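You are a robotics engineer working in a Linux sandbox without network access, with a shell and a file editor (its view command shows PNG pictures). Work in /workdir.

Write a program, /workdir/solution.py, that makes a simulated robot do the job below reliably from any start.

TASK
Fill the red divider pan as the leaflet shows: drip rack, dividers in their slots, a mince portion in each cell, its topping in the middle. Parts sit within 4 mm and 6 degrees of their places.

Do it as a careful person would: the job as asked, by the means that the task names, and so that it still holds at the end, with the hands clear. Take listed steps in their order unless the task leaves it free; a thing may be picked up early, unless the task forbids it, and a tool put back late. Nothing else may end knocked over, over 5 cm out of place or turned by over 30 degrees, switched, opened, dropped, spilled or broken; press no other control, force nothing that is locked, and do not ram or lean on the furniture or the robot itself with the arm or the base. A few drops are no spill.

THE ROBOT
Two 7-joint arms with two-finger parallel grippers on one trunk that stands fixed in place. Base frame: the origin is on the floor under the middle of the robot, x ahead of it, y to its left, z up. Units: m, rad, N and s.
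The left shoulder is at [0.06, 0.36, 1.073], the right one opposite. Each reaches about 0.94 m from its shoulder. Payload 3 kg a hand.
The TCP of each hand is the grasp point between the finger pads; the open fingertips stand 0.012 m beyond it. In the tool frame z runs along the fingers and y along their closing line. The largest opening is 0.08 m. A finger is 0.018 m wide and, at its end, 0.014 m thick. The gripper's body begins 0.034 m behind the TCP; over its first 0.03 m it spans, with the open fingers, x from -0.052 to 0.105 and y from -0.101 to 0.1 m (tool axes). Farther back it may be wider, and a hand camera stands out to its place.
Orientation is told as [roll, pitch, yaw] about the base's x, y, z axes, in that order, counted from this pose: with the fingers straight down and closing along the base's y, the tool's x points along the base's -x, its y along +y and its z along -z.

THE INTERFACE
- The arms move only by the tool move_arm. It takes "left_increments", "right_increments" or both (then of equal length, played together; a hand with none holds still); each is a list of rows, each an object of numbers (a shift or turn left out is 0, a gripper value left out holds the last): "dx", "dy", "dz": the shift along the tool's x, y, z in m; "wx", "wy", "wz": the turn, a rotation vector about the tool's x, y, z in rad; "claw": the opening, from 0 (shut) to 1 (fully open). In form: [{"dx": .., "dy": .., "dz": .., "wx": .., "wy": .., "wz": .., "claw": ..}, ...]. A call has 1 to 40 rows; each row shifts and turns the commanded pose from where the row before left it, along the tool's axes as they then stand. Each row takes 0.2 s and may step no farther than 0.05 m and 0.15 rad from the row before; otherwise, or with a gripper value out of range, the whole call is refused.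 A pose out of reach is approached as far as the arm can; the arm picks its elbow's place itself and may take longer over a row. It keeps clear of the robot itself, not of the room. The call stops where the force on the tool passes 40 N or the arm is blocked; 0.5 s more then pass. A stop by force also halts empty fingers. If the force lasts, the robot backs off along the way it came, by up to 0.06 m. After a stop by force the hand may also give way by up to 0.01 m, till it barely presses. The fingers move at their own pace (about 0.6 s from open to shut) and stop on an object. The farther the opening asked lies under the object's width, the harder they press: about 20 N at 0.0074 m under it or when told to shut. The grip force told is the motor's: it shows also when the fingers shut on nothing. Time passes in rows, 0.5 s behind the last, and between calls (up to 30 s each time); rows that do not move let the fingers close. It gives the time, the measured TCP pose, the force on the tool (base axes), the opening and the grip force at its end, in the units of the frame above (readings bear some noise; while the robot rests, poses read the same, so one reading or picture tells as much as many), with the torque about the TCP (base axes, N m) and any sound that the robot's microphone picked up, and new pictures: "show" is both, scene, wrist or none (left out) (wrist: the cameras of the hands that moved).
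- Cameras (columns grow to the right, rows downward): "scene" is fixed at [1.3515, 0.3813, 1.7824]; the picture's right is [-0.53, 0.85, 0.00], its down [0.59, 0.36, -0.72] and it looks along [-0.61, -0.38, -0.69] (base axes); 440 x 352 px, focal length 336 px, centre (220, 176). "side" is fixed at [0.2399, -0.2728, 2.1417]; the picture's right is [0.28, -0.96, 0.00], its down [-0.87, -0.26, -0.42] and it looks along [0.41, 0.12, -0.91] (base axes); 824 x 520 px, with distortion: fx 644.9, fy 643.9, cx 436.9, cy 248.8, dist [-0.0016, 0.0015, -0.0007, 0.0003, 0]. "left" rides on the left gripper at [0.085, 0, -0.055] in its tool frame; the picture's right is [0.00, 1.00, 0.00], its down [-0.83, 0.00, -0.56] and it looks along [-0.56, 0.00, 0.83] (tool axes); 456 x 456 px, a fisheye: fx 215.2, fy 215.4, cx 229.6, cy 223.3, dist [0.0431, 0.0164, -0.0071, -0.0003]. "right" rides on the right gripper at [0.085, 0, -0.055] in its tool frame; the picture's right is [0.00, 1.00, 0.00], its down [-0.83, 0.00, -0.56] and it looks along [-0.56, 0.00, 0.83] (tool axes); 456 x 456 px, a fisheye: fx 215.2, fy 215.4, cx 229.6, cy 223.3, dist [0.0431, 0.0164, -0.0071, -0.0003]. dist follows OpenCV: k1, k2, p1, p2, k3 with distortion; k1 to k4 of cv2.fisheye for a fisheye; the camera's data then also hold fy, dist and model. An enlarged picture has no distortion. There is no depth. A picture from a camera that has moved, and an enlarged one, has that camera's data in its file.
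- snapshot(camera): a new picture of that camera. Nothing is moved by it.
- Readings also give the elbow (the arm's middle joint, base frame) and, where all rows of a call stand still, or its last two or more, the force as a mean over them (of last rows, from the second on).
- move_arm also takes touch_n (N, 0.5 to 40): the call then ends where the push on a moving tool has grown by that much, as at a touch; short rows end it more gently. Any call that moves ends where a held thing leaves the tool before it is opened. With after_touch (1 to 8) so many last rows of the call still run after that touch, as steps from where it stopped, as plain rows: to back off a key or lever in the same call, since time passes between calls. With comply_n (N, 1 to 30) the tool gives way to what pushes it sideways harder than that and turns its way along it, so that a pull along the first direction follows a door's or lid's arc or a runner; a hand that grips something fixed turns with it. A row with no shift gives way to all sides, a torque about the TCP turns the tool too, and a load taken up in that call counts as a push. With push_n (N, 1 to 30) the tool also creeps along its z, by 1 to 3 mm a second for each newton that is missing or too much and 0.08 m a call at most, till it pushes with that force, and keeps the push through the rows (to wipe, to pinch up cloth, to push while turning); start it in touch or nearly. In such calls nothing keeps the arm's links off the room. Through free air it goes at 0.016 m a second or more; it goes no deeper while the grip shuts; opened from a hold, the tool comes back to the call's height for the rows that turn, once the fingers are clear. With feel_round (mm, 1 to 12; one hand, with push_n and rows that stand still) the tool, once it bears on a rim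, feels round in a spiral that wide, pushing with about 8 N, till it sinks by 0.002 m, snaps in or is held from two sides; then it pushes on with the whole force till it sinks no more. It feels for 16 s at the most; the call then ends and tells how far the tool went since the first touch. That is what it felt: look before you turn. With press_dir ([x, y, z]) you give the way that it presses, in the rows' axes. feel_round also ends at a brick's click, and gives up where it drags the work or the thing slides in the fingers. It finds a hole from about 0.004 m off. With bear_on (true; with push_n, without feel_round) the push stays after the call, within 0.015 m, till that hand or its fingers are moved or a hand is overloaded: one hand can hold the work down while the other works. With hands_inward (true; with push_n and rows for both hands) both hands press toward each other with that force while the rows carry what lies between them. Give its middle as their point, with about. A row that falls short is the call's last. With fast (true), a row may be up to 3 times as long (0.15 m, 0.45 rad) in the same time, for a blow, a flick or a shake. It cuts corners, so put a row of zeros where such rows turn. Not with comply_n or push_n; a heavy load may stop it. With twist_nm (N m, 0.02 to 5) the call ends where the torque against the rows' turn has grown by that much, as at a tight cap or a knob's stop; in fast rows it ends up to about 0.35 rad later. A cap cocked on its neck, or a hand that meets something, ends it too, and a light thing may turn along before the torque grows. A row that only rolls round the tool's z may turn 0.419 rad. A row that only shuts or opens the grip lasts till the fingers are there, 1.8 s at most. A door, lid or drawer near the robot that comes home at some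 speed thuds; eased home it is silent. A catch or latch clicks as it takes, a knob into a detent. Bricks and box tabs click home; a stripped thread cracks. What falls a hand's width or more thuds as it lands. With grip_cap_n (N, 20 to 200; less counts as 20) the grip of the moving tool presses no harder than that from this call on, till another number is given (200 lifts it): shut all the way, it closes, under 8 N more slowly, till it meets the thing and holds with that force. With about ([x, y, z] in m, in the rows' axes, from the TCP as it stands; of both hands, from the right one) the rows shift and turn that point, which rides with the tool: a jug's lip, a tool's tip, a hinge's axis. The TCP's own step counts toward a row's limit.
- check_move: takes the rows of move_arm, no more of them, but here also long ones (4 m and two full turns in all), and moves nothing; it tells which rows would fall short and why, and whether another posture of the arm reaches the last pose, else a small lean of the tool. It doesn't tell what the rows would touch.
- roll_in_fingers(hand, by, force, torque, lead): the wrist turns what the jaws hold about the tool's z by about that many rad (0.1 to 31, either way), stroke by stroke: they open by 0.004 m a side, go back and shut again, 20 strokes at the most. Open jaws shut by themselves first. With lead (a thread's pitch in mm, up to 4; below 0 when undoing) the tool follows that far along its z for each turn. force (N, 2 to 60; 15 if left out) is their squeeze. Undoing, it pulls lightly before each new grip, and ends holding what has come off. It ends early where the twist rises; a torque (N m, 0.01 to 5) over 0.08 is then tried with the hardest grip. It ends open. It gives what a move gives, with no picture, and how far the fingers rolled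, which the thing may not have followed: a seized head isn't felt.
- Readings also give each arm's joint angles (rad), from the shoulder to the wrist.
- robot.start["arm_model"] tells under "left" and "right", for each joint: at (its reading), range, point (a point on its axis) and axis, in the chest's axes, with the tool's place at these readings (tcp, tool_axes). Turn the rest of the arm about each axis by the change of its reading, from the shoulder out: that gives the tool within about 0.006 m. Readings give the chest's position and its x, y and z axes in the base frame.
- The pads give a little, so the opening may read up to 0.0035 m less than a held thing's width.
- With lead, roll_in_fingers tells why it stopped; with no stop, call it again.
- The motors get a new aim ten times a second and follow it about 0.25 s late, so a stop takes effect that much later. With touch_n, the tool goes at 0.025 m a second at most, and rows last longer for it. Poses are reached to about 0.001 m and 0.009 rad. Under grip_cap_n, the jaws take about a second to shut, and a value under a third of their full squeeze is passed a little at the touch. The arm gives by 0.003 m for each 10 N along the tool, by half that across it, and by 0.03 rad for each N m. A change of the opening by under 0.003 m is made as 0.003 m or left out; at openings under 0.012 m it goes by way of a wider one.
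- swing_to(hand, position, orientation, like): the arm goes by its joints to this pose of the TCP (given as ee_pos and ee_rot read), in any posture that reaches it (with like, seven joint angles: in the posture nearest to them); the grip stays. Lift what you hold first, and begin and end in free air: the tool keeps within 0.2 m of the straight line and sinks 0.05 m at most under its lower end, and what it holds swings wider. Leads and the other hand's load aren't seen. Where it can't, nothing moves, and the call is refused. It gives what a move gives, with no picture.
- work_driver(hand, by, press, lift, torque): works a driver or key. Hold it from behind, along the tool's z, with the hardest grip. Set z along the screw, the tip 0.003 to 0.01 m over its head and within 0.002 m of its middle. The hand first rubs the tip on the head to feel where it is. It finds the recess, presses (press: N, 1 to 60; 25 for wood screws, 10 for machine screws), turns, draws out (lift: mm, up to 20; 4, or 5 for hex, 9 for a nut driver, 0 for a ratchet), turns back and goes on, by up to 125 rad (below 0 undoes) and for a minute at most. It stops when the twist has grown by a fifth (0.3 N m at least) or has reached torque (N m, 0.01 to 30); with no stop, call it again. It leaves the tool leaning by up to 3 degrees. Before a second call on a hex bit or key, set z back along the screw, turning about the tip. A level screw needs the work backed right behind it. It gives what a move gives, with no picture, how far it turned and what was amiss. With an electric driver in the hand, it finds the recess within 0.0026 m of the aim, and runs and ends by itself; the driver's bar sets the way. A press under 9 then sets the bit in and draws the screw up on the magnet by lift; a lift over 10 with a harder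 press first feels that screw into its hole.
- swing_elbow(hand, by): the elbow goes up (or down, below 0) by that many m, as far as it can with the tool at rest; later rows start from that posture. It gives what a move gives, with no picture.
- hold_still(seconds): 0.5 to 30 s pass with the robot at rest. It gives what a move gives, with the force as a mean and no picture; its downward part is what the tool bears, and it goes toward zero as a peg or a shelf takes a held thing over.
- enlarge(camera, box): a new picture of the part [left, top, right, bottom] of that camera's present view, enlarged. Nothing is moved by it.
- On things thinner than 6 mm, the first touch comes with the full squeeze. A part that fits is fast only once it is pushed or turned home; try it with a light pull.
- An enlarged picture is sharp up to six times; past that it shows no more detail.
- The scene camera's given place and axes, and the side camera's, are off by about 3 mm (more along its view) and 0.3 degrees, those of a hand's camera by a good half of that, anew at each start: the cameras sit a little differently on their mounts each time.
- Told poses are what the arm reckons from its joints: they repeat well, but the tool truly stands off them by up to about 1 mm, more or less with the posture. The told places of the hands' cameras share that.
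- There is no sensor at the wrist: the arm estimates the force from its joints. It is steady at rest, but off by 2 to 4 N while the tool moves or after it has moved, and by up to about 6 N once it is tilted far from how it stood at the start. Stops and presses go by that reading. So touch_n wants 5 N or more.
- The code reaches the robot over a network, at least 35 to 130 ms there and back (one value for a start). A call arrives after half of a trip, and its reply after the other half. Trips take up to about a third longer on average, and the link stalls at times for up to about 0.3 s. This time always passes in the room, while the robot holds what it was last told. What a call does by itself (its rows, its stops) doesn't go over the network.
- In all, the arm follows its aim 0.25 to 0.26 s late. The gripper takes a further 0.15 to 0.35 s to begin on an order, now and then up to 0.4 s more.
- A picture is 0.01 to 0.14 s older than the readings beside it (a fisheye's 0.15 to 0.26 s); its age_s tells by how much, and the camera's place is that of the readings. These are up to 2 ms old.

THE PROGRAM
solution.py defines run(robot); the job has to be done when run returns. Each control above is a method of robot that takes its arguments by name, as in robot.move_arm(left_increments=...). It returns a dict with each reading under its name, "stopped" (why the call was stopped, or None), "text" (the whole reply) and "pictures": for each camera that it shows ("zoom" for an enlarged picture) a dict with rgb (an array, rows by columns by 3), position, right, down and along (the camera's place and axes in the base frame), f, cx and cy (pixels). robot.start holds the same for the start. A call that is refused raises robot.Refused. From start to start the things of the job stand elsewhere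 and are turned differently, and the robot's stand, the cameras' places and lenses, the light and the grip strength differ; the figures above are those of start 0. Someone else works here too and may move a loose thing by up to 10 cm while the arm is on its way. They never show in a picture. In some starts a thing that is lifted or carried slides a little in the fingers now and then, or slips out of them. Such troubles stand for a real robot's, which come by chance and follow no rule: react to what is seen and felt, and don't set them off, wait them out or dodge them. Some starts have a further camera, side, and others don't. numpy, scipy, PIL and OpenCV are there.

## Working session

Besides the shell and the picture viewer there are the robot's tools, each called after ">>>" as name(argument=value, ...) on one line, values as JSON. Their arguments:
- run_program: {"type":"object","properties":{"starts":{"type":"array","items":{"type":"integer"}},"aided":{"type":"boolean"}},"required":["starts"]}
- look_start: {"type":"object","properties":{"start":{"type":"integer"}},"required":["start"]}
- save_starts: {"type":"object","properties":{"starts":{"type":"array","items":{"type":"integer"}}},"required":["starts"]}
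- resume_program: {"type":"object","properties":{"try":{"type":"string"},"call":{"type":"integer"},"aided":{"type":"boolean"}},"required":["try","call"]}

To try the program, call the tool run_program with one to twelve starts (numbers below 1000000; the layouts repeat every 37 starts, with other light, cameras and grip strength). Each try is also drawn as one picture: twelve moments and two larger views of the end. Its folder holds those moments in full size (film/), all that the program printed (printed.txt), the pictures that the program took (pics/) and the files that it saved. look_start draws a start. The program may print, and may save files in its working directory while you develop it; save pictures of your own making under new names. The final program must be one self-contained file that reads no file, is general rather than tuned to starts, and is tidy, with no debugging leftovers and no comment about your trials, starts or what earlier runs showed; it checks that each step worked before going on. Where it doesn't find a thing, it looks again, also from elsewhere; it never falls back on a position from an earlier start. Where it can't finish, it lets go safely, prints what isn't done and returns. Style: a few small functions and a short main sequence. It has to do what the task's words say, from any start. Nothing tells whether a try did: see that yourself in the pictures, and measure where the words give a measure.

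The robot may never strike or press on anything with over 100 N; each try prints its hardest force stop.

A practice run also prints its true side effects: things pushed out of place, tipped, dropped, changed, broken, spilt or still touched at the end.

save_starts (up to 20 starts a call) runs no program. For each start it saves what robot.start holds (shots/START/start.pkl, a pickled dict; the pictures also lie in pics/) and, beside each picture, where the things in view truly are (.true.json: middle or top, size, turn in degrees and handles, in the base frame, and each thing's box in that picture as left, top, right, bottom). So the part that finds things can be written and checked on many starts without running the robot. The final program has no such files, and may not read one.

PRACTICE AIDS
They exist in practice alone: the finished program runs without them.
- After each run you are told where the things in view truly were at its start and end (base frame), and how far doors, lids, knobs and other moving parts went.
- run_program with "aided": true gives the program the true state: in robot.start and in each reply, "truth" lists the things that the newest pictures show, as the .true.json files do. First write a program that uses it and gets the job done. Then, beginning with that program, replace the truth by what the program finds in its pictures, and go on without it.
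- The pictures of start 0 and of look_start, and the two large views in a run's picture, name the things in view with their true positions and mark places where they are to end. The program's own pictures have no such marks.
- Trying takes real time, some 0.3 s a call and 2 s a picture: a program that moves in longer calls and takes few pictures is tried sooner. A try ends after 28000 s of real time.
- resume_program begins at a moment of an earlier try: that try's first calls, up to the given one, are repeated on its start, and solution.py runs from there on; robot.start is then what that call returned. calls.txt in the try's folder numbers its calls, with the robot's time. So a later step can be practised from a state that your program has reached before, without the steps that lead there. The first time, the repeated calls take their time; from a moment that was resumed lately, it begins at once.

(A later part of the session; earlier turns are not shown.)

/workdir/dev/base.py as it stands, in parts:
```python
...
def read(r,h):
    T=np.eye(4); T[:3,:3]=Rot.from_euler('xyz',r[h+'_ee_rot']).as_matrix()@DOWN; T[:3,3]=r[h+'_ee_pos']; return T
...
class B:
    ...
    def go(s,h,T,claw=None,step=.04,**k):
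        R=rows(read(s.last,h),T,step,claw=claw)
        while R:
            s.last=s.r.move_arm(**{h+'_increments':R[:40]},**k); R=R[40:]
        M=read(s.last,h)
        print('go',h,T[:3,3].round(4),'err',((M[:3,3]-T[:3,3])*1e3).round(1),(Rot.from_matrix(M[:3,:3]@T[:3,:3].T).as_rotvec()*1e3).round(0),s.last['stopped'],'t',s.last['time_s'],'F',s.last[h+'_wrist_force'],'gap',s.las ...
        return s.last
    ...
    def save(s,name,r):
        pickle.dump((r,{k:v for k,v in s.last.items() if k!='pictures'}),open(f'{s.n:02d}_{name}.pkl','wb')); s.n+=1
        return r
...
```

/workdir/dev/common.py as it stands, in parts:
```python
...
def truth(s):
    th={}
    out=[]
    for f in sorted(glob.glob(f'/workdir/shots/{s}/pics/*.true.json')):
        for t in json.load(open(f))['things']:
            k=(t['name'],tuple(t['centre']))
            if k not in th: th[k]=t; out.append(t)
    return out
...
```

View /workdir/out/a.png

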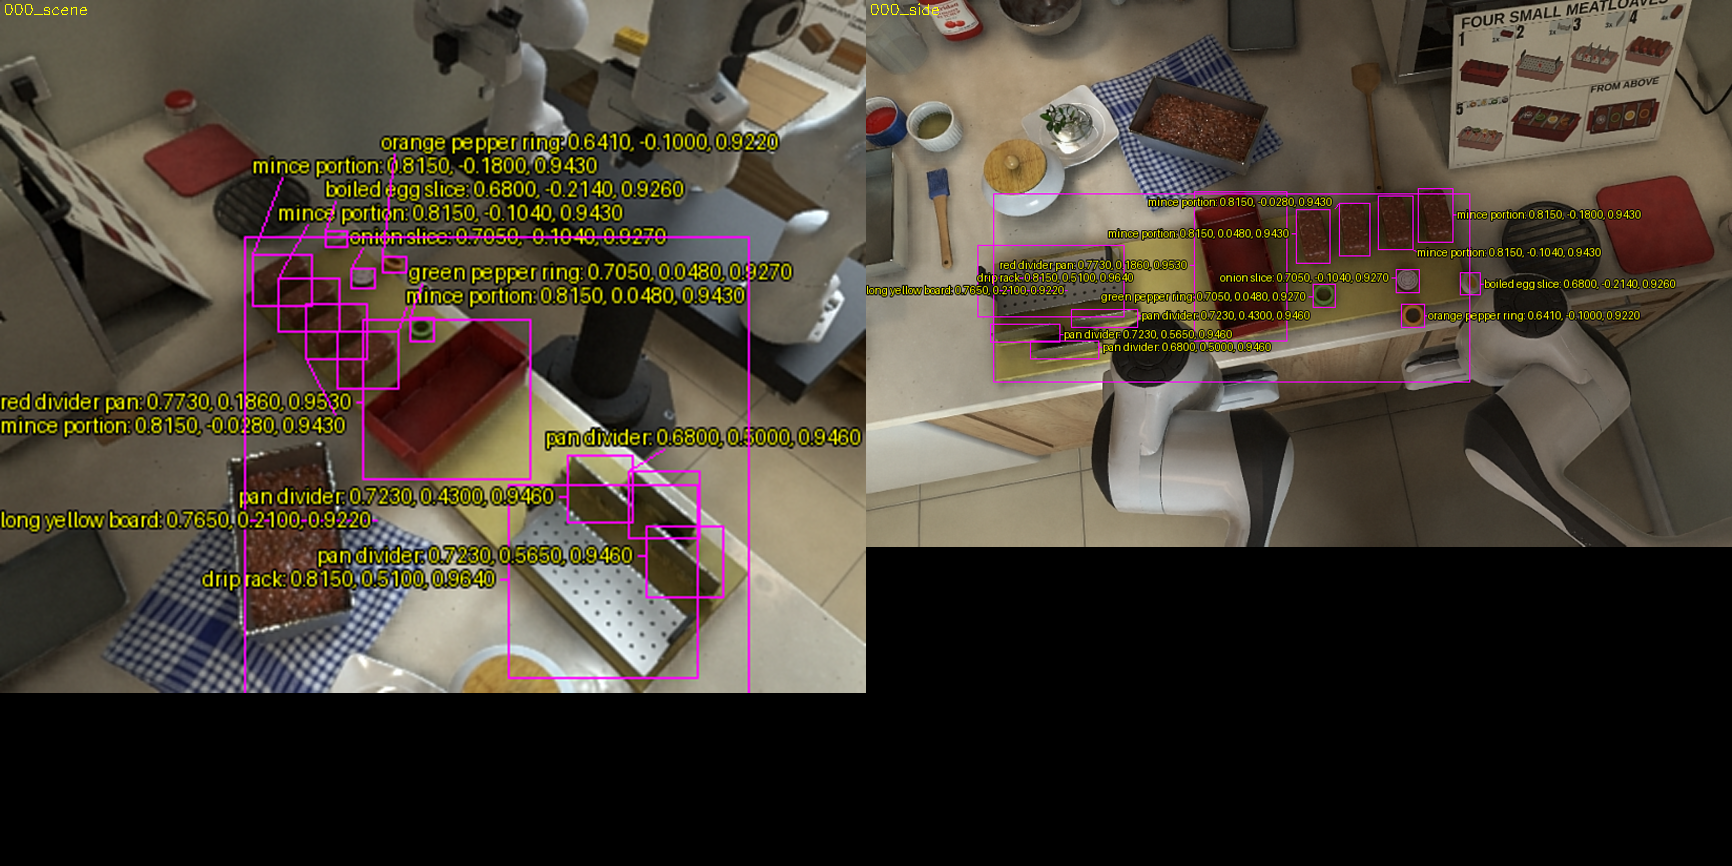

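```bash
mkdir -p /workdir/src; cd /workdir; cat > src/a_geom.py <<'E'
"""Fill the divider pan as the leaflet shows: rack, dividers, mince, toppings.

Poses are 4x4 matrices in the base frame. A thing's frame lies in the middle of its underside, with y along the
line on which the fingers close. A hand's frame lies in the TCP, with z up the fingers and y along their closing line.
"""
from itertools import product

import cv2
import numpy as np
from numpy.linalg import inv, norm
from scipy import ndimage
from scipy.spatial.transform import Rotation

MM = 0.001
COUNTER, BOARD = 0.910, 0.922
BOARD_HALF = np.array([0.11, 0.42])
HOLDERS = [(-0.042, 0.22), (-0.085, 0.29), (-0.042, 0.355)]  # the dividers' stands on the board
PITCH = 0.055  # from cell to cell
TOPPINGS = ["onion", "green pepper", "egg", "orange pepper"]  # from left to right on the leaflet


# ---------------------------------------------------------------- poses and shapes

def frame(x=0.0, y=0.0, z=0.0, roll=0.0, pitch=0.0, yaw=0.0):
    """The pose that is turned by yaw, then tipped by the level rotation vector (roll, pitch)."""
    pose = np.eye(4)
    tip, turn = (cv2.Rodrigues(np.array(vector, float))[0] for vector in ((roll, pitch, 0), (0, 0, yaw)))
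    pose[:3, :3] = tip @ turn
    pose[:3, 3] = x, y, z
    return pose


def unframe(pose):
    """The six numbers that frame() makes this pose of."""
    up, turn = pose[:3, 2], pose[:3, :3]
    tip = np.array([-up[1], up[0]]) / np.sinc(np.arccos(np.clip(up[2], -0.999, 1)) / np.pi)
    return np.r_[pose[:3, 3], tip, np.arctan2(turn[1, 0] - turn[0, 1], turn[0, 0] + turn[1, 1])]


def raised(pose, height):
    return frame(z=height) @ pose


def apply(pose, points):
    return points @ np.swapaxes(pose[..., :3, :3], -1, -2) + pose[..., None, :3, 3]


def wrapped(angle, period=2 * np.pi):
    return (angle + period / 2) % period - period / 2


def box(xs, ys, zs):
    """The corners of a box whose limits are given in mm."""
    return np.array(list(product(xs, ys, zs)), float) * MM


def rounded(half_x, half_y, corner, levels):
    """An upright body with rounded corners; levels holds its (height, inset) pairs, all in mm."""
    angle = (np.arange(32) + 0.5) * np.pi / 16
    ring = np.c_[np.cos(angle), np.sin(angle)]
    core = np.sign(ring) * (half_x - corner, half_y - corner)
    return np.vstack([np.c_[core + ring * (corner - inset), np.full(32, z)] for z, inset in levels]) * MM


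def mirrored(*parts):
    return [part * (side, side, 1) for part in parts for side in (1, -1)]


SLICE = [rounded(20, 20, 20, [(0, 0.7), (1, 0), (10, 0), (11, 0.7)])]
SHAPES = {  # convex parts
    "pan": mirrored(box((53, 56), (-116, 116), (0, 61)), box((-56, 56), (113, 116), (0, 61)),
                    box((-40, 40), (116, 132), (58, 61))),
    "rack": [box((-46.5, 46.5), (-110, 110), (5, 7))] + mirrored(box((-20.5, 20.5), (104, 112), (64, 84))),
    "divider": [np.vstack([box((-50, 50), (-1, 1), (0,)), box((-52, 52), (-1, 1), (49,))])],
    "mince": [rounded(45, 23.5, 8, [(0, 6), (2, 2), (8, 0), (34, 0), (40, 2), (42, 6)])],
    **{name: SLICE for name in TOPPINGS},
}
# The width between the pads, the height of the fingertips and the grip's distance from the middle.
GRIPS = {"rack": (0.008, 0.065, 0.108), "divider": (0.002, 0.035, 0.0), "mince": (0.047, 0.028, 0.0),
         **{name: (0.040, 0.002, 0.0) for name in TOPPINGS}}


def hand_parts(gap):
    """The hand's convex parts: pads, fingers, body, wrist, the box beside it and the camera."""
    y = gap / 2 / MM
    finger = np.vstack([box((-9, 9), (y + 4, y + 15), (4,)), box((-9, 9), (y + 12, y + 29), (22, 33))])
    return mirrored(box((-9, 9), (y, y + 15), (-12.5, 4)), finger) + [
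        box((-20, 20), (-104, 104), (32, 105)), box((-45, 45), (-45, 45), (108, 200)),
        box((28, 54), (-13, 13), (44, 80)), box((-108, -72), (-13, 13), (44, 82))]


class Thing:
    def __init__(self, kind, pose):
        self.kind, self.pose = kind, pose

    def parts(self):
        return [apply(self.pose, part) for part in SHAPES[self.kind]]
E
cat > src/b_arm.py <<'E'


# ---------------------------------------------------------------- the arms

class Arm:
    REACH = 0.715  # from the shoulder to the wrist
    TWIST = 2.6  # the last joint's travel to either side

    def __init__(self, robot, name, side):
        self.robot, self.name, self.side = robot, name, side
        self.shoulder = np.array([0.06, 0.36 * side, 1.073])
        self.reading = robot.start

    @property
    def pose(self):
        pose = frame(*self.reading[self.name + "_ee_pos"])
        pose[:3, :3] = Rotation.from_euler("xyz", self.reading[self.name + "_ee_rot"]).as_matrix()
        return pose

    @property
    def gap(self):
        return self.reading[self.name + "_finger_gap"]

    @property
    def squeeze(self):
        return self.reading[self.name + "_grasp_force"]

    def span(self, poses):
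        """How far the wrist has to be from the shoulder for these poses of the hand."""
        up = poses[..., :3, 2]
        way = poses[..., :3, 3] + 0.207 * up - self.shoulder
        along = (way * up).sum(-1)
        return np.hypot(along, norm(way - along[..., None] * up, axis=-1) - 0.088)

    def twist(self, poses):
        """How far the last joint stands from the middle of its travel."""
        way = poses[..., :3, 3] + 0.207 * poses[..., :3, 2] - self.shoulder
        yaw = np.arctan2(poses[..., 1, 0] - poses[..., 0, 1], poses[..., 0, 0] + poses[..., 1, 1])
        return wrapped(yaw - np.arctan2(way[..., 1], way[..., 0]) + self.side * np.pi / 4)

    def within_reach(self, pose):
        """The pose, drawn toward the shoulder as far as need be."""
        pose = pose.copy()
        while self.span(pose) > self.REACH:
            way = pose[:2, 3] - self.shoulder[:2]
            pose[:2, 3] -= way / norm(way) * MM
        return pose

    def path(self, start, goal):
        """Short steps from start to goal that turn the hand the way its last joint allows."""
        first, last = unframe(start), unframe(goal)
        turn = self.twist(goal) - self.twist(start)
        way = np.r_[last[:5] - first[:5], turn + wrapped(last[5] - first[5] - turn)]
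        count = int(max(norm(way[:3]) / 0.035, norm(way[3:]) / 0.12)) + 1
        return [self.within_reach(frame(*(first + way * step / count))) for step in range(1, count + 1)]

    def send(self, rows, **options):
        """Play rows; False if the arm was stopped on the way."""
        for first in range(0, len(rows), 40):
            self.reading = self.robot.move_arm(**{self.name + "_increments": rows[first:first + 40]}, **options)
            if self.reading["stopped"]:
                return False
        return True

    def move(self, *goals, gap=None, **options):
        """Go through the poses in turn; False if the arm was stopped on the way."""
        poses = [self.pose]
        for goal in goals:
            poses += self.path(poses[-1], self.within_reach(goal))
        rows = []
        for before, after in zip(poses, poses[1:]):
            step = inv(before) @ after
            numbers = np.r_[step[:3, 3], Rotation.from_matrix(step[:3, :3]).as_rotvec()] * (-1, 1, -1, -1, 1, -1)
            rows.append(dict(zip(("dx", "dy", "dz", "wx", "wy", "wz"), numbers.tolist())))
        if gap is not None:
            rows[0]["claw"] = gap / 0.08
        return self.send(rows, **options)

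    def fingers(self, gap):
        self.send([{"claw": float(np.clip(gap / 0.08, 0, 1))}])

    def picture(self):
        """The hand camera's picture, once the arm has come to rest."""
        self.send([{}] * 5, show="wrist")
        return self.reading["pictures"][self.name]
E
cat > src/d_plan.py <<'E'


# ---------------------------------------------------------------- planning grips

def hand_points(gap):
    """Points all over the hand's undersides and flanks."""
    points = []
    for part in hand_parts(gap):
        low, high = part[part[:, 2] == part[:, 2].min()], part[part[:, 2] == part[:, 2].max()]
        for share in (0, 0.15, 0.4, 0.7, 1):
            level = low + share * (high - low)
            xs, ys = (np.linspace(a, b, int((b - a) / 0.006) + 2) for a, b in zip(level.min(0)[:2], level.max(0)[:2]))
            rim = share > 0 and np.ptp(xs) > 0.02
            points += product(xs[[0, -1]] if rim else xs, ys, level[:1, 2])
    return np.array(points)


class Relief:
    """How high things stand on and around the board, on a grid of 1 mm."""
    CORNER, SIZE = np.array([0.3, -0.6]), (900, 1500)

    def __init__(self, board, things):
        self.board = board
        heights = np.full(self.SIZE, COUNTER, np.float32)
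        parts = [apply(board, box((-110, 110), (-420, 420), (0,)))]
        parts += [apply(board @ frame(x, y), box((-8, 8), (-58, 58), (12,))) for x, y in HOLDERS]
        parts += [part for thing in things for part in thing.parts()]
        for part in sorted(parts, key=lambda part: part[:, 2].max()):
            outline = cv2.convexHull(np.column_stack(self.cells(part)[::-1]).astype(np.int32))
            cv2.fillConvexPoly(heights, outline, part[:, 2].max())
        self.grown = {mm: cv2.dilate(heights, cv2.getStructuringElement(cv2.MORPH_ELLIPSE, (2 * mm + 1,) * 2))
                      for mm in (2, 5, 9)}

    def cells(self, points):
        cells = np.clip(np.rint((points[..., :2] - self.CORNER) / MM), 0, np.subtract(self.SIZE, 1)).astype(int)
        return cells[..., 0], cells[..., 1]

    def overlap(self, points, margin):
        """How far the points would have to rise to be clear of things by the margin (mm) all round."""
        return np.maximum((self.grown[margin][self.cells(points)] - points[..., 2]).max(-1), 0)

    def risk(self, points):
        """How deep the points reach behind and beside the board, where other kitchen things stand."""
        local = apply(inv(self.board), points)
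        outside = np.maximum(local[..., 0] - BOARD_HALF[0], abs(local[..., 1]) - BOARD_HALF[1])
        return np.maximum(np.minimum(2 * (outside - 0.03), 0.2) - local[..., 2], 0).max(-1)


def holds(kind):
    """The ways to hold a thing, as poses of the hand in its frame: leaning more or less about the closing line."""
    _, tips, offset = GRIPS[kind]
    leans = np.radians([0, 10, -10, 20, -20, 30, -30, 40, -40])
    return np.array([frame(0, y, tips + 0.0125 * np.cos(lean) + 0.009 * abs(np.sin(lean)), pitch=lean)
                     for y in {offset, -offset} for lean in leans])


def turns(kind, skews=(0,), rolls=(0,)):
    """Turns under which a thing looks the same, or nearly so, and what each one's misfit costs."""
    count = 24 if kind in TOPPINGS else 2
    lift = frame(z=GRIPS[kind][1])
    options = list(product(np.arange(count) * 2 * np.pi / count, skews, rolls))
    return (np.array([lift @ frame(yaw=yaw + skew) @ frame(roll=roll) @ inv(lift) for yaw, skew, roll in options]),
            np.array([10 * abs(skew) + 20 * abs(roll) for _, skew, roll in options]))


def effort(arm, poses, rise):
    """What it costs an arm to come straight down by rise into these poses; infinite out of reach."""
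    span = np.maximum(arm.span(poses), arm.span(raised(poses, rise)))
    twist, lean = abs(arm.twist(poses)), np.arccos(np.clip(poses[..., 2, 2], -1, 1))
    cost = 4 * lean ** 2 + 0.1 * twist ** 2 + 3 * (np.maximum(span - 0.675, 0) / 0.04) ** 2
    return np.where((span < arm.REACH) & (twist < arm.TWIST) & (lean < 0.9), cost, np.inf)


def best_picks(arm, kind, pose, options, relief):
    """For each hold: the cost, the hand's pose and the opening of the best way to take the thing at this pose."""
    moves, misfit = turns(kind, (0, 0.3, -0.3, 0.6, -0.6), (0, 0.3, -0.3)) if kind == "mince" else turns(kind)
    poses = pose @ moves @ options[:, None]
    cost = effort(arm, poses, 0.035) + misfit
    gaps = np.where(misfit > 0, 0.08, GRIPS[kind][0] + 0.014)
    for gap in set(gaps):
        open_to = np.isfinite(cost) & (gaps == gap)
        points = apply(poses[open_to], hand_points(gap))
        cost[open_to] += 30 * relief.risk(points) + sum(
            price * (relief.overlap(points, margin) > 0) for margin, price in ((2, 1e3), (5, 3), (9, 1)))
    best, each = cost.argmin(1), np.arange(len(options))
    return cost[each, best], poses[each, best], gaps[best]


def best_places(arm, kind, goal, options, relief):
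    """For each hold: the cost and the hand's pose of the best way to set the thing down, as low as the hand gets."""
    moves, misfit = turns(kind, rolls=(0, 0.08, -0.08) if kind == "mince" else (0,))
    poses = goal @ moves @ options[:, None]
    points = apply(poses, hand_points(GRIPS[kind][0] + 0.006))
    drop, tight = relief.overlap(points - (0, 0, MM), 2), relief.overlap(points - (0, 0, MM), 5)
    poses[..., 2, 3] += drop
    rise = np.maximum(BOARD + 0.068 - goal[2, 3] - drop, 0.02)
    lifted = poses.copy()
    lifted[..., 2, 3] += rise
    cost = np.maximum(effort(arm, poses, 0), effort(arm, lifted, 0)) + misfit + 30 * relief.risk(points)
    cost += (200 if kind == "mince" else 500) * drop + (tight > drop + MM)
    best, each = cost.argmin(1), np.arange(len(options))
    return cost[each, best], poses[each, best]


def plan(arms, kind, pose, goal, relief):
    """The cheapest way to carry a thing from pose to goal: its cost, arm, hold, grip pose and opening."""
    options, plans = holds(kind), []
    for arm in arms:
        pick, poses, gaps = best_picks(arm, kind, pose, options, relief)
        cost = pick + best_places(arm, kind, goal, options, relief)[0]
        best = cost.argmin()
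        plans.append((cost[best], arm, options[best], poses[best], gaps[best]))
    return min(plans, key=lambda plan: plan[0])


def stopovers(kind, relief):
    """Free places on the board, those first that lie nearest to both shoulders."""
    footprint = np.array(list(product(np.linspace(-1, 1, 13), np.linspace(-1, 1, 9), [0.5])))
    footprint = footprint * (*SHAPES[kind][0].max(0)[:2], 2 * MM)
    places = np.array([relief.board @ frame(x, y, yaw=yaw) for x, y, yaw in product(
        np.arange(-0.08, 0.09, 0.02), np.arange(-0.38, 0.39, 0.02),
        np.arange(6 if kind == "mince" else 1) * np.pi / 6)])
    points = apply(places, footprint)
    on_board = (abs(apply(inv(relief.board), points)[..., :2]) < BOARD_HALF - 0.003).all((1, 2))
    places = places[on_board & (relief.overlap(points, 9) == 0)]
    return places[np.argsort(np.hypot(places[:, 0, 3] - 0.06, abs(places[:, 1, 3]) + 0.36))]


def next_stop(arms, kind, pose, goal, relief):
    """Where to carry a thing now: to its goal, or to a place on the board from which an arm can take it there."""
    best, stop = plan(arms, kind, pose, goal, relief)[0], goal
    least = min(best_places(arm, kind, goal, holds(kind), relief)[0].min() for arm in arms)
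    if best > least + 5 and kind not in ("rack", "divider"):
        for place in stopovers(kind, relief)[:80:2]:
            cost = 4 + plan(arms, kind, pose, place, relief)[0]
            if cost + least < best:
                cost += plan(arms, kind, place, goal, relief)[0]
                if cost < best:
                    best, stop = cost, place
    return stop
E
cat > dev/aidlib.py <<'E'


NAMES = {'red divider pan': 'pan', 'drip rack': 'rack', 'pan divider': 'divider', 'mince portion': 'mince', 'onion slice': 'onion',
         'green pepper ring': 'green pepper', 'boiled egg slice': 'egg', 'orange pepper ring': 'orange pepper'}
HEIGHT = dict(pan=.062, rack=.084, divider=.049, mince=.042)


def true_pose(t, board):
    kind = NAMES[t['name']]
    yaw = np.radians(t['yaw']) + (0 if kind == 'divider' else np.pi / 2)
    e = (inv(board) @ [*t['centre'], 1])[:2]
    out = np.array([np.sign(e[0]), 0]) if abs(e[0]) - .11 > abs(e[1]) - .42 else np.array([0, np.sign(e[1])])
    if kind == 'rack':
        out = np.array([-np.sin(yaw), np.cos(yaw)]); out *= np.sign(out[1])
    tilt = np.radians(t['tilt']) * np.array([-out[1], out[0]])
    return frame(*t['centre'], *tilt, wrapped(yaw, np.pi)) @ frame(z=-HEIGHT.get(kind, .011) / 2)


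def true_board(T):
    b = [t for t in T if t['name'] == 'long yellow board']
    if b:
        return frame(*b[0]['centre'][:2], BOARD, yaw=np.radians(b[0]['yaw'] + 90))
    dv = sorted([t['centre'] for t in T if t['name'] == 'pan divider'])
    return frame(dv[0][0] + .085, dv[0][1] - .29, BOARD)
E
cat > dev/plantest.py <<'E'
import sys,time; sys.path.insert(0,'/workdir/dev')
import common
exec(''.join(open('/workdir/'+f).read() for f in ('src/a_geom.py','src/b_arm.py','src/d_plan.py','dev/aidlib.py')))
class R: start=None
arms=[Arm(R,'left',1),Arm(R,'right',-1)]
for s in (map(int,sys.argv[1:]) if sys.argv[1:] else range(37)):
    T=common.truth(s); board=true_board(T); things=[Thing(NAMES[t['name']],true_pose(t,board)) for t in T if t['name'] in NAMES]
    pan=[t for t in things if t.kind=='pan'][0]; o=f'{s:2d}'; done=[]; t0=time.time()
    steps=[('rack',0,.002)]+[('divider',k,.009) for k in(-1,0,1)]+[('mince',k,.009) for k in(1.5,.5,-.5,-1.5)]+[(n,1.5-i,.051) for i,n in enumerate(TOPPINGS)]
    for kind,k,z in steps:
        goal=pan.pose@frame(0,k*PITCH,z)
        c=[t for t in things if t.kind==kind and t not in done]; th=min(c,key=lambda t:norm(t.pose[:2,3]-pan.pose[:2,3]))
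        rel=Relief(board,[t for t in things if t is not th]); o+=' '+kind[0]+':'
        for leg in range(2):
            stop=next_stop(arms,kind,th.pose,goal,rel); cost,arm,hold,P,gap=plan(arms,kind,th.pose,stop,rel)
            o+=f'{arm.name[0].upper()}{np.degrees(unframe(hold)[4]):.0f}'+('*' if gap==.08 else '')+(f'({cost:.0f})' if cost>12 else '')
            th.pose=stop
            if stop is goal: break
        done.append(th)
    print(o,f'{time.time()-t0:.0f}s',flush=True)
E
python dev/plantest.py
```

```text
 0 r:L-10 d:L0 d:L0 d:L0 m:L-20(1015) m:L0 m:R-20 m:R-20 o:L-20 g:L-10 e:R-20 o:L-10 19s
 1 r:L-10 d:L0 d:L0 d:L0 m:R-20(12) m:R-10 m:R0 m:R0 o:R-20 g:L0 e:R10 o:R-10(1005) 19s
 2 r:L0 d:L0 d:L0 d:L0 m:L-20(1015) m:R-10 m:R-10 m:R0 o:L0 g:L10 e:R0 o:R-10 16s
 3 r:L0 d:L-10 d:L-10 d:L-10 m:L0(inf) m:R40 m:R30 m:R-20(17) o:L-30 g:L-10 e:L-20 o:L-20 17s
 4 r:L0 d:L0 d:L0 d:L0 m:R0 m:R0 m:R0 m:R0 o:L0 g:L10 e:R10 o:R10 8s
 5 r:L0 d:L0 d:L0 d:L0 m:L-10(1015) m:L-20 m:R-30 m:R-20(13) o:L-10 g:L-10 e:L-20 o:L0 16s
 6 r:L0 d:L0 d:L0 d:L0 m:L0 m:R0 m:R0 m:R0 o:R0 g:L0 e:R10 o:R0 7s
 7 r:L0 d:L0 d:L0 d:L0 m:L-10 m:L-20 m:L-30 m:R0L0 o:L-10 g:L0 e:R-30L0 o:L0 30s
 8 r:L-20 d:L-10 d:L-10 d:L-10 m:L-10 m:R-40 m:R-30 m:R-20 o:L-20 g:L-10 e:R-20 o:R-30 13s
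 9 r:L0 d:L0 d:L0 d:L0 m:L0*(18) m:L-20 m:L-20*(13) m:R-20(12) o:L0 g:L0 e:R-20 o:L20 28s
10 r:L0 d:L-10 d:L0 d:L0 m:R-30(1017) m:R-20 m:R-10*(17) m:R0 o:L10 g:R-20 e:R-10 o:R0 19s
11 r:L0 d:L-10 d:L0 d:L0 m:L0 m:R-20 m:R-10 m:R0 o:L-30 g:L10 e:R-10 o:R-10 6s
12 r:L0 d:L0 d:L0 d:L0 m:R-20*(28) m:R0 m:R-10 m:R0 o:L0 g:R0 e:R30 o:R0 18s
13 r:L-10 d:L0 d:L0 d:L0 m:L-10(1015) m:L-20 m:L-40 m:R-10L0 o:L0 g:L-10 e:L-20 o:L-10 26s
14 r:L-30 d:L-10 d:L-10 d:L-10 m:L-10 m:R-20*L-10 m:R40 m:R-30(14) o:L-30 g:L-20 e:R0L-20 o:L-20 47s
15 r:L-10 d:L0 d:L0 d:L-10 m:L-20(16) m:L-30 m:R-10L0 m:R-30(14) o:L-20 g:L10 e:R40 o:L-10 30s
16 r:L0 d:L0 d:L0 d:L0 m:L-30(18) m:R0 m:R0 m:R0 o:L-10 g:L0 e:R0 o:R0 21s
17 r:L-10 d:L-10 d:L-10 d:L0 m:L0 m:R0*L-10 m:R-10*L-10 m:R-30(13) o:L-30 g:L30 e:R0L-10 o:L-20 47s
18 r:L0 d:L0 d:L0 d:L0 m:L-10(1014) m:L-20 m:L-30 m:R-30(14) o:L0 g:L0 e:R-30L0 o:L20 40s
19 r:L0 d:L0 d:L0 d:L0 m:L-30*(23) m:L-20 m:L-30 m:R-30(14) o:L-10 g:L0 e:L-20 o:L-10 16s
20 r:L0 d:L-10 d:L0 d:L0 m:L-10 m:R-20 m:R-20 m:R-10 o:L-10 g:L10 e:L-10 o:R-20 7s
21 r:L-10 d:L0 d:L-10 d:L-30 m:L0L-40(18) m:R-10L-20 m:R-20*(18) m:R-10 o:L20 g:R-20 e:R-10 o:R0 43s
22 r:L0 d:L0 d:L0 d:L0 m:L0(1014) m:L-10 m:L-20 m:R-30(15) o:L-10 g:L20 e:L-40 o:L0 32s
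23 r:L-10 d:L0 d:L0 d:L0 m:L-30(14) m:L-10 m:R-20 m:R-20 o:L0 g:L-10 e:L-20 o:L0 7s
Still running in the background as job /tmp/bash_jobs.1000/82dc0ae7ac13 (pid 2106).
```

```bash
cd /workdir; cat > dev/t_off.py <<'E'


def run(robot):
    arm = Arm(robot, 'right', -1)
    def truth():
        r = robot.snapshot(camera='scene')['truth']
        return r['things'] if isinstance(r, dict) else r
    def mince(p):
        return min([t for t in truth() if 'mince' in t['name']], key=lambda t: norm(np.array(t['centre'][:2]) - p))
    p = np.array([.647, -.112])
    for off, w, tips in ((0, .044, .028), (.015, .044, .028), (.026, .044, .028), (.026, .0435, .018), (.033, .043, .028), (.033, .038, .028)):
        t = mince(p); P = true_pose(t, frame(.715, .11, BOARD)); p = np.array(t['centre'][:2])
        G = P @ frame(off, 0, tips + .0125)
        arm.move(raised(G, .05), gap=.062); arm.move(G); arm.fingers(w)
        f0 = robot.hold_still(seconds=.5)['right_wrist_force']
        arm.move(raised(G, .06))
        r = robot.hold_still(seconds=3)
        t = mince(p); print(off, w, tips, 'gap', r['right_finger_gap'], r['right_grasp_force'], f0, r['right_wrist_force'], r['right_torque'], t['centre'], t['tilt'], t['foot_top_z'], arm.reading['stopped'])
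        arm.move(raised(G, .003)); arm.fingers(.062); arm.move(raised(G, .06))
    print(arm.reading['text'])
E
cat src/a_geom.py src/b_arm.py dev/aidlib.py dev/t_off.py > solution.py; cat /tmp/bash_jobs.1000/82dc0ae7ac13/stdout | tail -13
```

```text
13 r:L-10 d:L0 d:L0 d:L0 m:L-10(1015) m:L-20 m:L-40 m:R-10L0 o:L0 g:L-10 e:L-20 o:L-10 26s
14 r:L-30 d:L-10 d:L-10 d:L-10 m:L-10 m:R-20*L-10 m:R40 m:R-30(14) o:L-30 g:L-20 e:R0L-20 o:L-20 47s
15 r:L-10 d:L0 d:L0 d:L-10 m:L-20(16) m:L-30 m:R-10L0 m:R-30(14) o:L-20 g:L10 e:R40 o:L-10 30s
16 r:L0 d:L0 d:L0 d:L0 m:L-30(18) m:R0 m:R0 m:R0 o:L-10 g:L0 e:R0 o:R0 21s
17 r:L-10 d:L-10 d:L-10 d:L0 m:L0 m:R0*L-10 m:R-10*L-10 m:R-30(13) o:L-30 g:L30 e:R0L-10 o:L-20 47s
18 r:L0 d:L0 d:L0 d:L0 m:L-10(1014) m:L-20 m:L-30 m:R-30(14) o:L0 g:L0 e:R-30L0 o:L20 40s
19 r:L0 d:L0 d:L0 d:L0 m:L-30*(23) m:L-20 m:L-30 m:R-30(14) o:L-10 g:L0 e:L-20 o:L-10 16s
20 r:L0 d:L-10 d:L0 d:L0 m:L-10 m:R-20 m:R-20 m:R-10 o:L-10 g:L10 e:L-10 o:R-20 7s
21 r:L-10 d:L0 d:L-10 d:L-30 m:L0L-40(18) m:R-10L-20 m:R-20*(18) m:R-10 o:L20 g:R-20 e:R-10 o:R0 43s
22 r:L0 d:L0 d:L0 d:L0 m:L0(1014) m:L-10 m:L-20 m:R-30(15) o:L-10 g:L20 e:L-40 o:L0 32s
23 r:L-10 d:L0 d:L0 d:L0 m:L-30(14) m:L-10 m:R-20 m:R-20 o:L0 g:L-10 e:L-20 o:L0 7s
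24 r:L-10 d:L-10 d:L0 d:L0 m:L-20(1016) m:L-30 m:R-10L-10 m:R0L-10 o:R-10L0 g:L0 e:L-10 o:L-10 57s
25 r:L0 d:L0 d:L0 d:L0 m:R-10(17) m:L10 m:R0 m:R0 o:R0 g:L-10 e:R-10 o:R30 16s
```

>>> run_program(starts=[0], aided=true)

```text
start 0: the program ran to its end; ended at 82 s after 66 calls; force stops 7, the hardest at 40 N; side effects: none; picture: runs/009_start0/film.png
truly, at the start (base frame, m): red divider pan middle [0.74, 0.135, 0.953], turned -90.0 degrees; drip rack middle [0.765, 0.41, 0.964], turned -90.0 degrees; pan divider middle [0.673, 0.465, 0.946], turned -90.0 degrees; pan divider middle [0.673, 0.33, 0.946], turned -90.0 degrees; pan divider middle [0.63, 0.4, 0.946], turned -90.0 degrees; mince portion middle [0.765, -0.052, 0.943], turned -88.0 degrees; onion slice middle [0.685, -0.214, 0.927], turned -7.0 degrees; mince portion middle [0.765, -0.128, 0.943], turned -93.0 degrees; green pepper ring middle [0.632, 0.203, 0.927], turned 77.0 degrees; mince portion middle [0.647, -0.112, 0.943], turned 96.0 degrees; boiled egg slice middle [0.627, -0.318, 0.924], turned -17.0 degrees; mince portion middle [0.765, -0.28, 0.943], turned -91.0 degrees; orange pepper ring middle [0.632, 0.104, 0.927], turned 108.0 degrees; long yellow board middle [0.715, 0.11, 0.922], turned -90.0 degrees
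truly, at the end (base frame, m): red divider pan middle [0.74, 0.135, 0.953], turned -90.0 degrees; drip rack middle [0.765, 0.41, 0.964], turned -90.0 degrees; pan divider middle [0.673, 0.465, 0.946], turned -90.0 degrees; pan divider middle [0.673, 0.33, 0.946], turned -90.0 degrees; pan divider middle [0.63, 0.4, 0.946], turned -90.0 degrees; mince portion middle [0.765, -0.052, 0.943], turned -88.0 degrees; onion slice middle [0.685, -0.214, 0.927], turned -7.0 degrees; mince portion middle [0.765, -0.128, 0.943], turned -93.0 degrees; green pepper ring middle [0.632, 0.203, 0.927], turned 77.0 degrees; mince portion middle [0.658, -0.109, 0.967], turned 96.0 degrees; boiled egg slice middle [0.627, -0.318, 0.924], turned -17.0 degrees; mince portion middle [0.765, -0.28, 0.943], turned -91.0 degrees; orange pepper ring middle [0.632, 0.104, 0.927], turned 108.0 degrees; long yellow board middle [0.715, 0.11, 0.922], turned -90.0 degrees; trivet middle [0.675, -0.48, 0.919], turned -85.0 degrees; wooden spatula middle [0.99, -0.21, 0.916], turned -6.0 degrees
0 0.044 0.028 gap 0.0458 3.5 [-0.1, -0.1, 0.4] [-1.8, 1.1, -1.6] [-0.2, -0.1, -0.09] [0.648, -0.112, 1.004] 0 [0.982, 1.025] None
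0.015 0.044 0.028 gap 0.0458 4.3 [0.0, 0.1, 0.6] [-1.3, 1.1, -2.2] [-0.12, -0.08, -0.12] [0.647, -0.111, 1.002] 2 [0.98, 1.024] None
0.026 0.044 0.028 gap 0.0451 2.7 [-2.1, 1.1, 0.6] [-0.8, 0.1, -1.1] [0.0, -0.08, -0.1] [0.668, -0.109, 0.988] 74 [0.939, 1.037] None
0.026 0.0435 0.018 gap 0.043 0.0 [0.3, 1.3, 1.4] [0.5, 2.0, -1.8] [0.01, -0.12, 0.01] [0.658, -0.109, 0.967] 90 [0.922, 1.012] None
0.033 0.043 0.028 gap 0.043 0.1 [0.6, 2.0, -0.7] [-0.1, 2.8, -1.6] [0.18, 0.02, -0.27] [0.658, -0.109, 0.967] 90 [0.922, 1.012] None
0.033 0.038 0.028 gap 0.0381 0.1 [0.0, 3.4, 0.0] [0.6, 2.8, -0.9] [0.06, 0.02, -0.23] [0.658, -0.109, 0.967] 90 [0.922, 1.012] None
time_s: 81.9
left_ee_pos: [0.515, 0.3255, 1.2145]
left_ee_rot: [0.0, 0.002, -0.002]
left_wrist_force: [-0.9, -0.7, -1.4]
left_torque: [0.07, -0.22, -0.05]
left_finger_gap: 0.0801
left_grasp_force: 0.1
left_joint angles: [-0.017, -0.33, 0.079, 2.053, 0.026, 1.419, 0.052]
left_elbow: [0.036, 0.3531, 1.399]
right_ee_pos: [0.6387, -0.1061, 1.0599]
right_ee_rot: [-1.602, -1.466, 1.599]
right_wrist_force: [-0.6, 2.6, -1.0]
right_torque: [0.01, 0.14, -0.15]
right_finger_gap: 0.0619
right_grasp_force: 0.0
right_joint angles: [-0.897, 0.859, 1.487, 2.395, -2.787, 1.368, 2.03]
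right_elbow: [0.276, -0.499, 1.2737]
right joints allow a turn about the tool's z of: [0.175, -6.109]
chest position: [0.0001, -0.0002, 1.073]
chest axes: [[1.0, 0.0, -0.0001], [0.0, 1.0, 0.0001], [0.0001, -0.0001, 1.0]]
stops so far: 7, the hardest at 40 N
```

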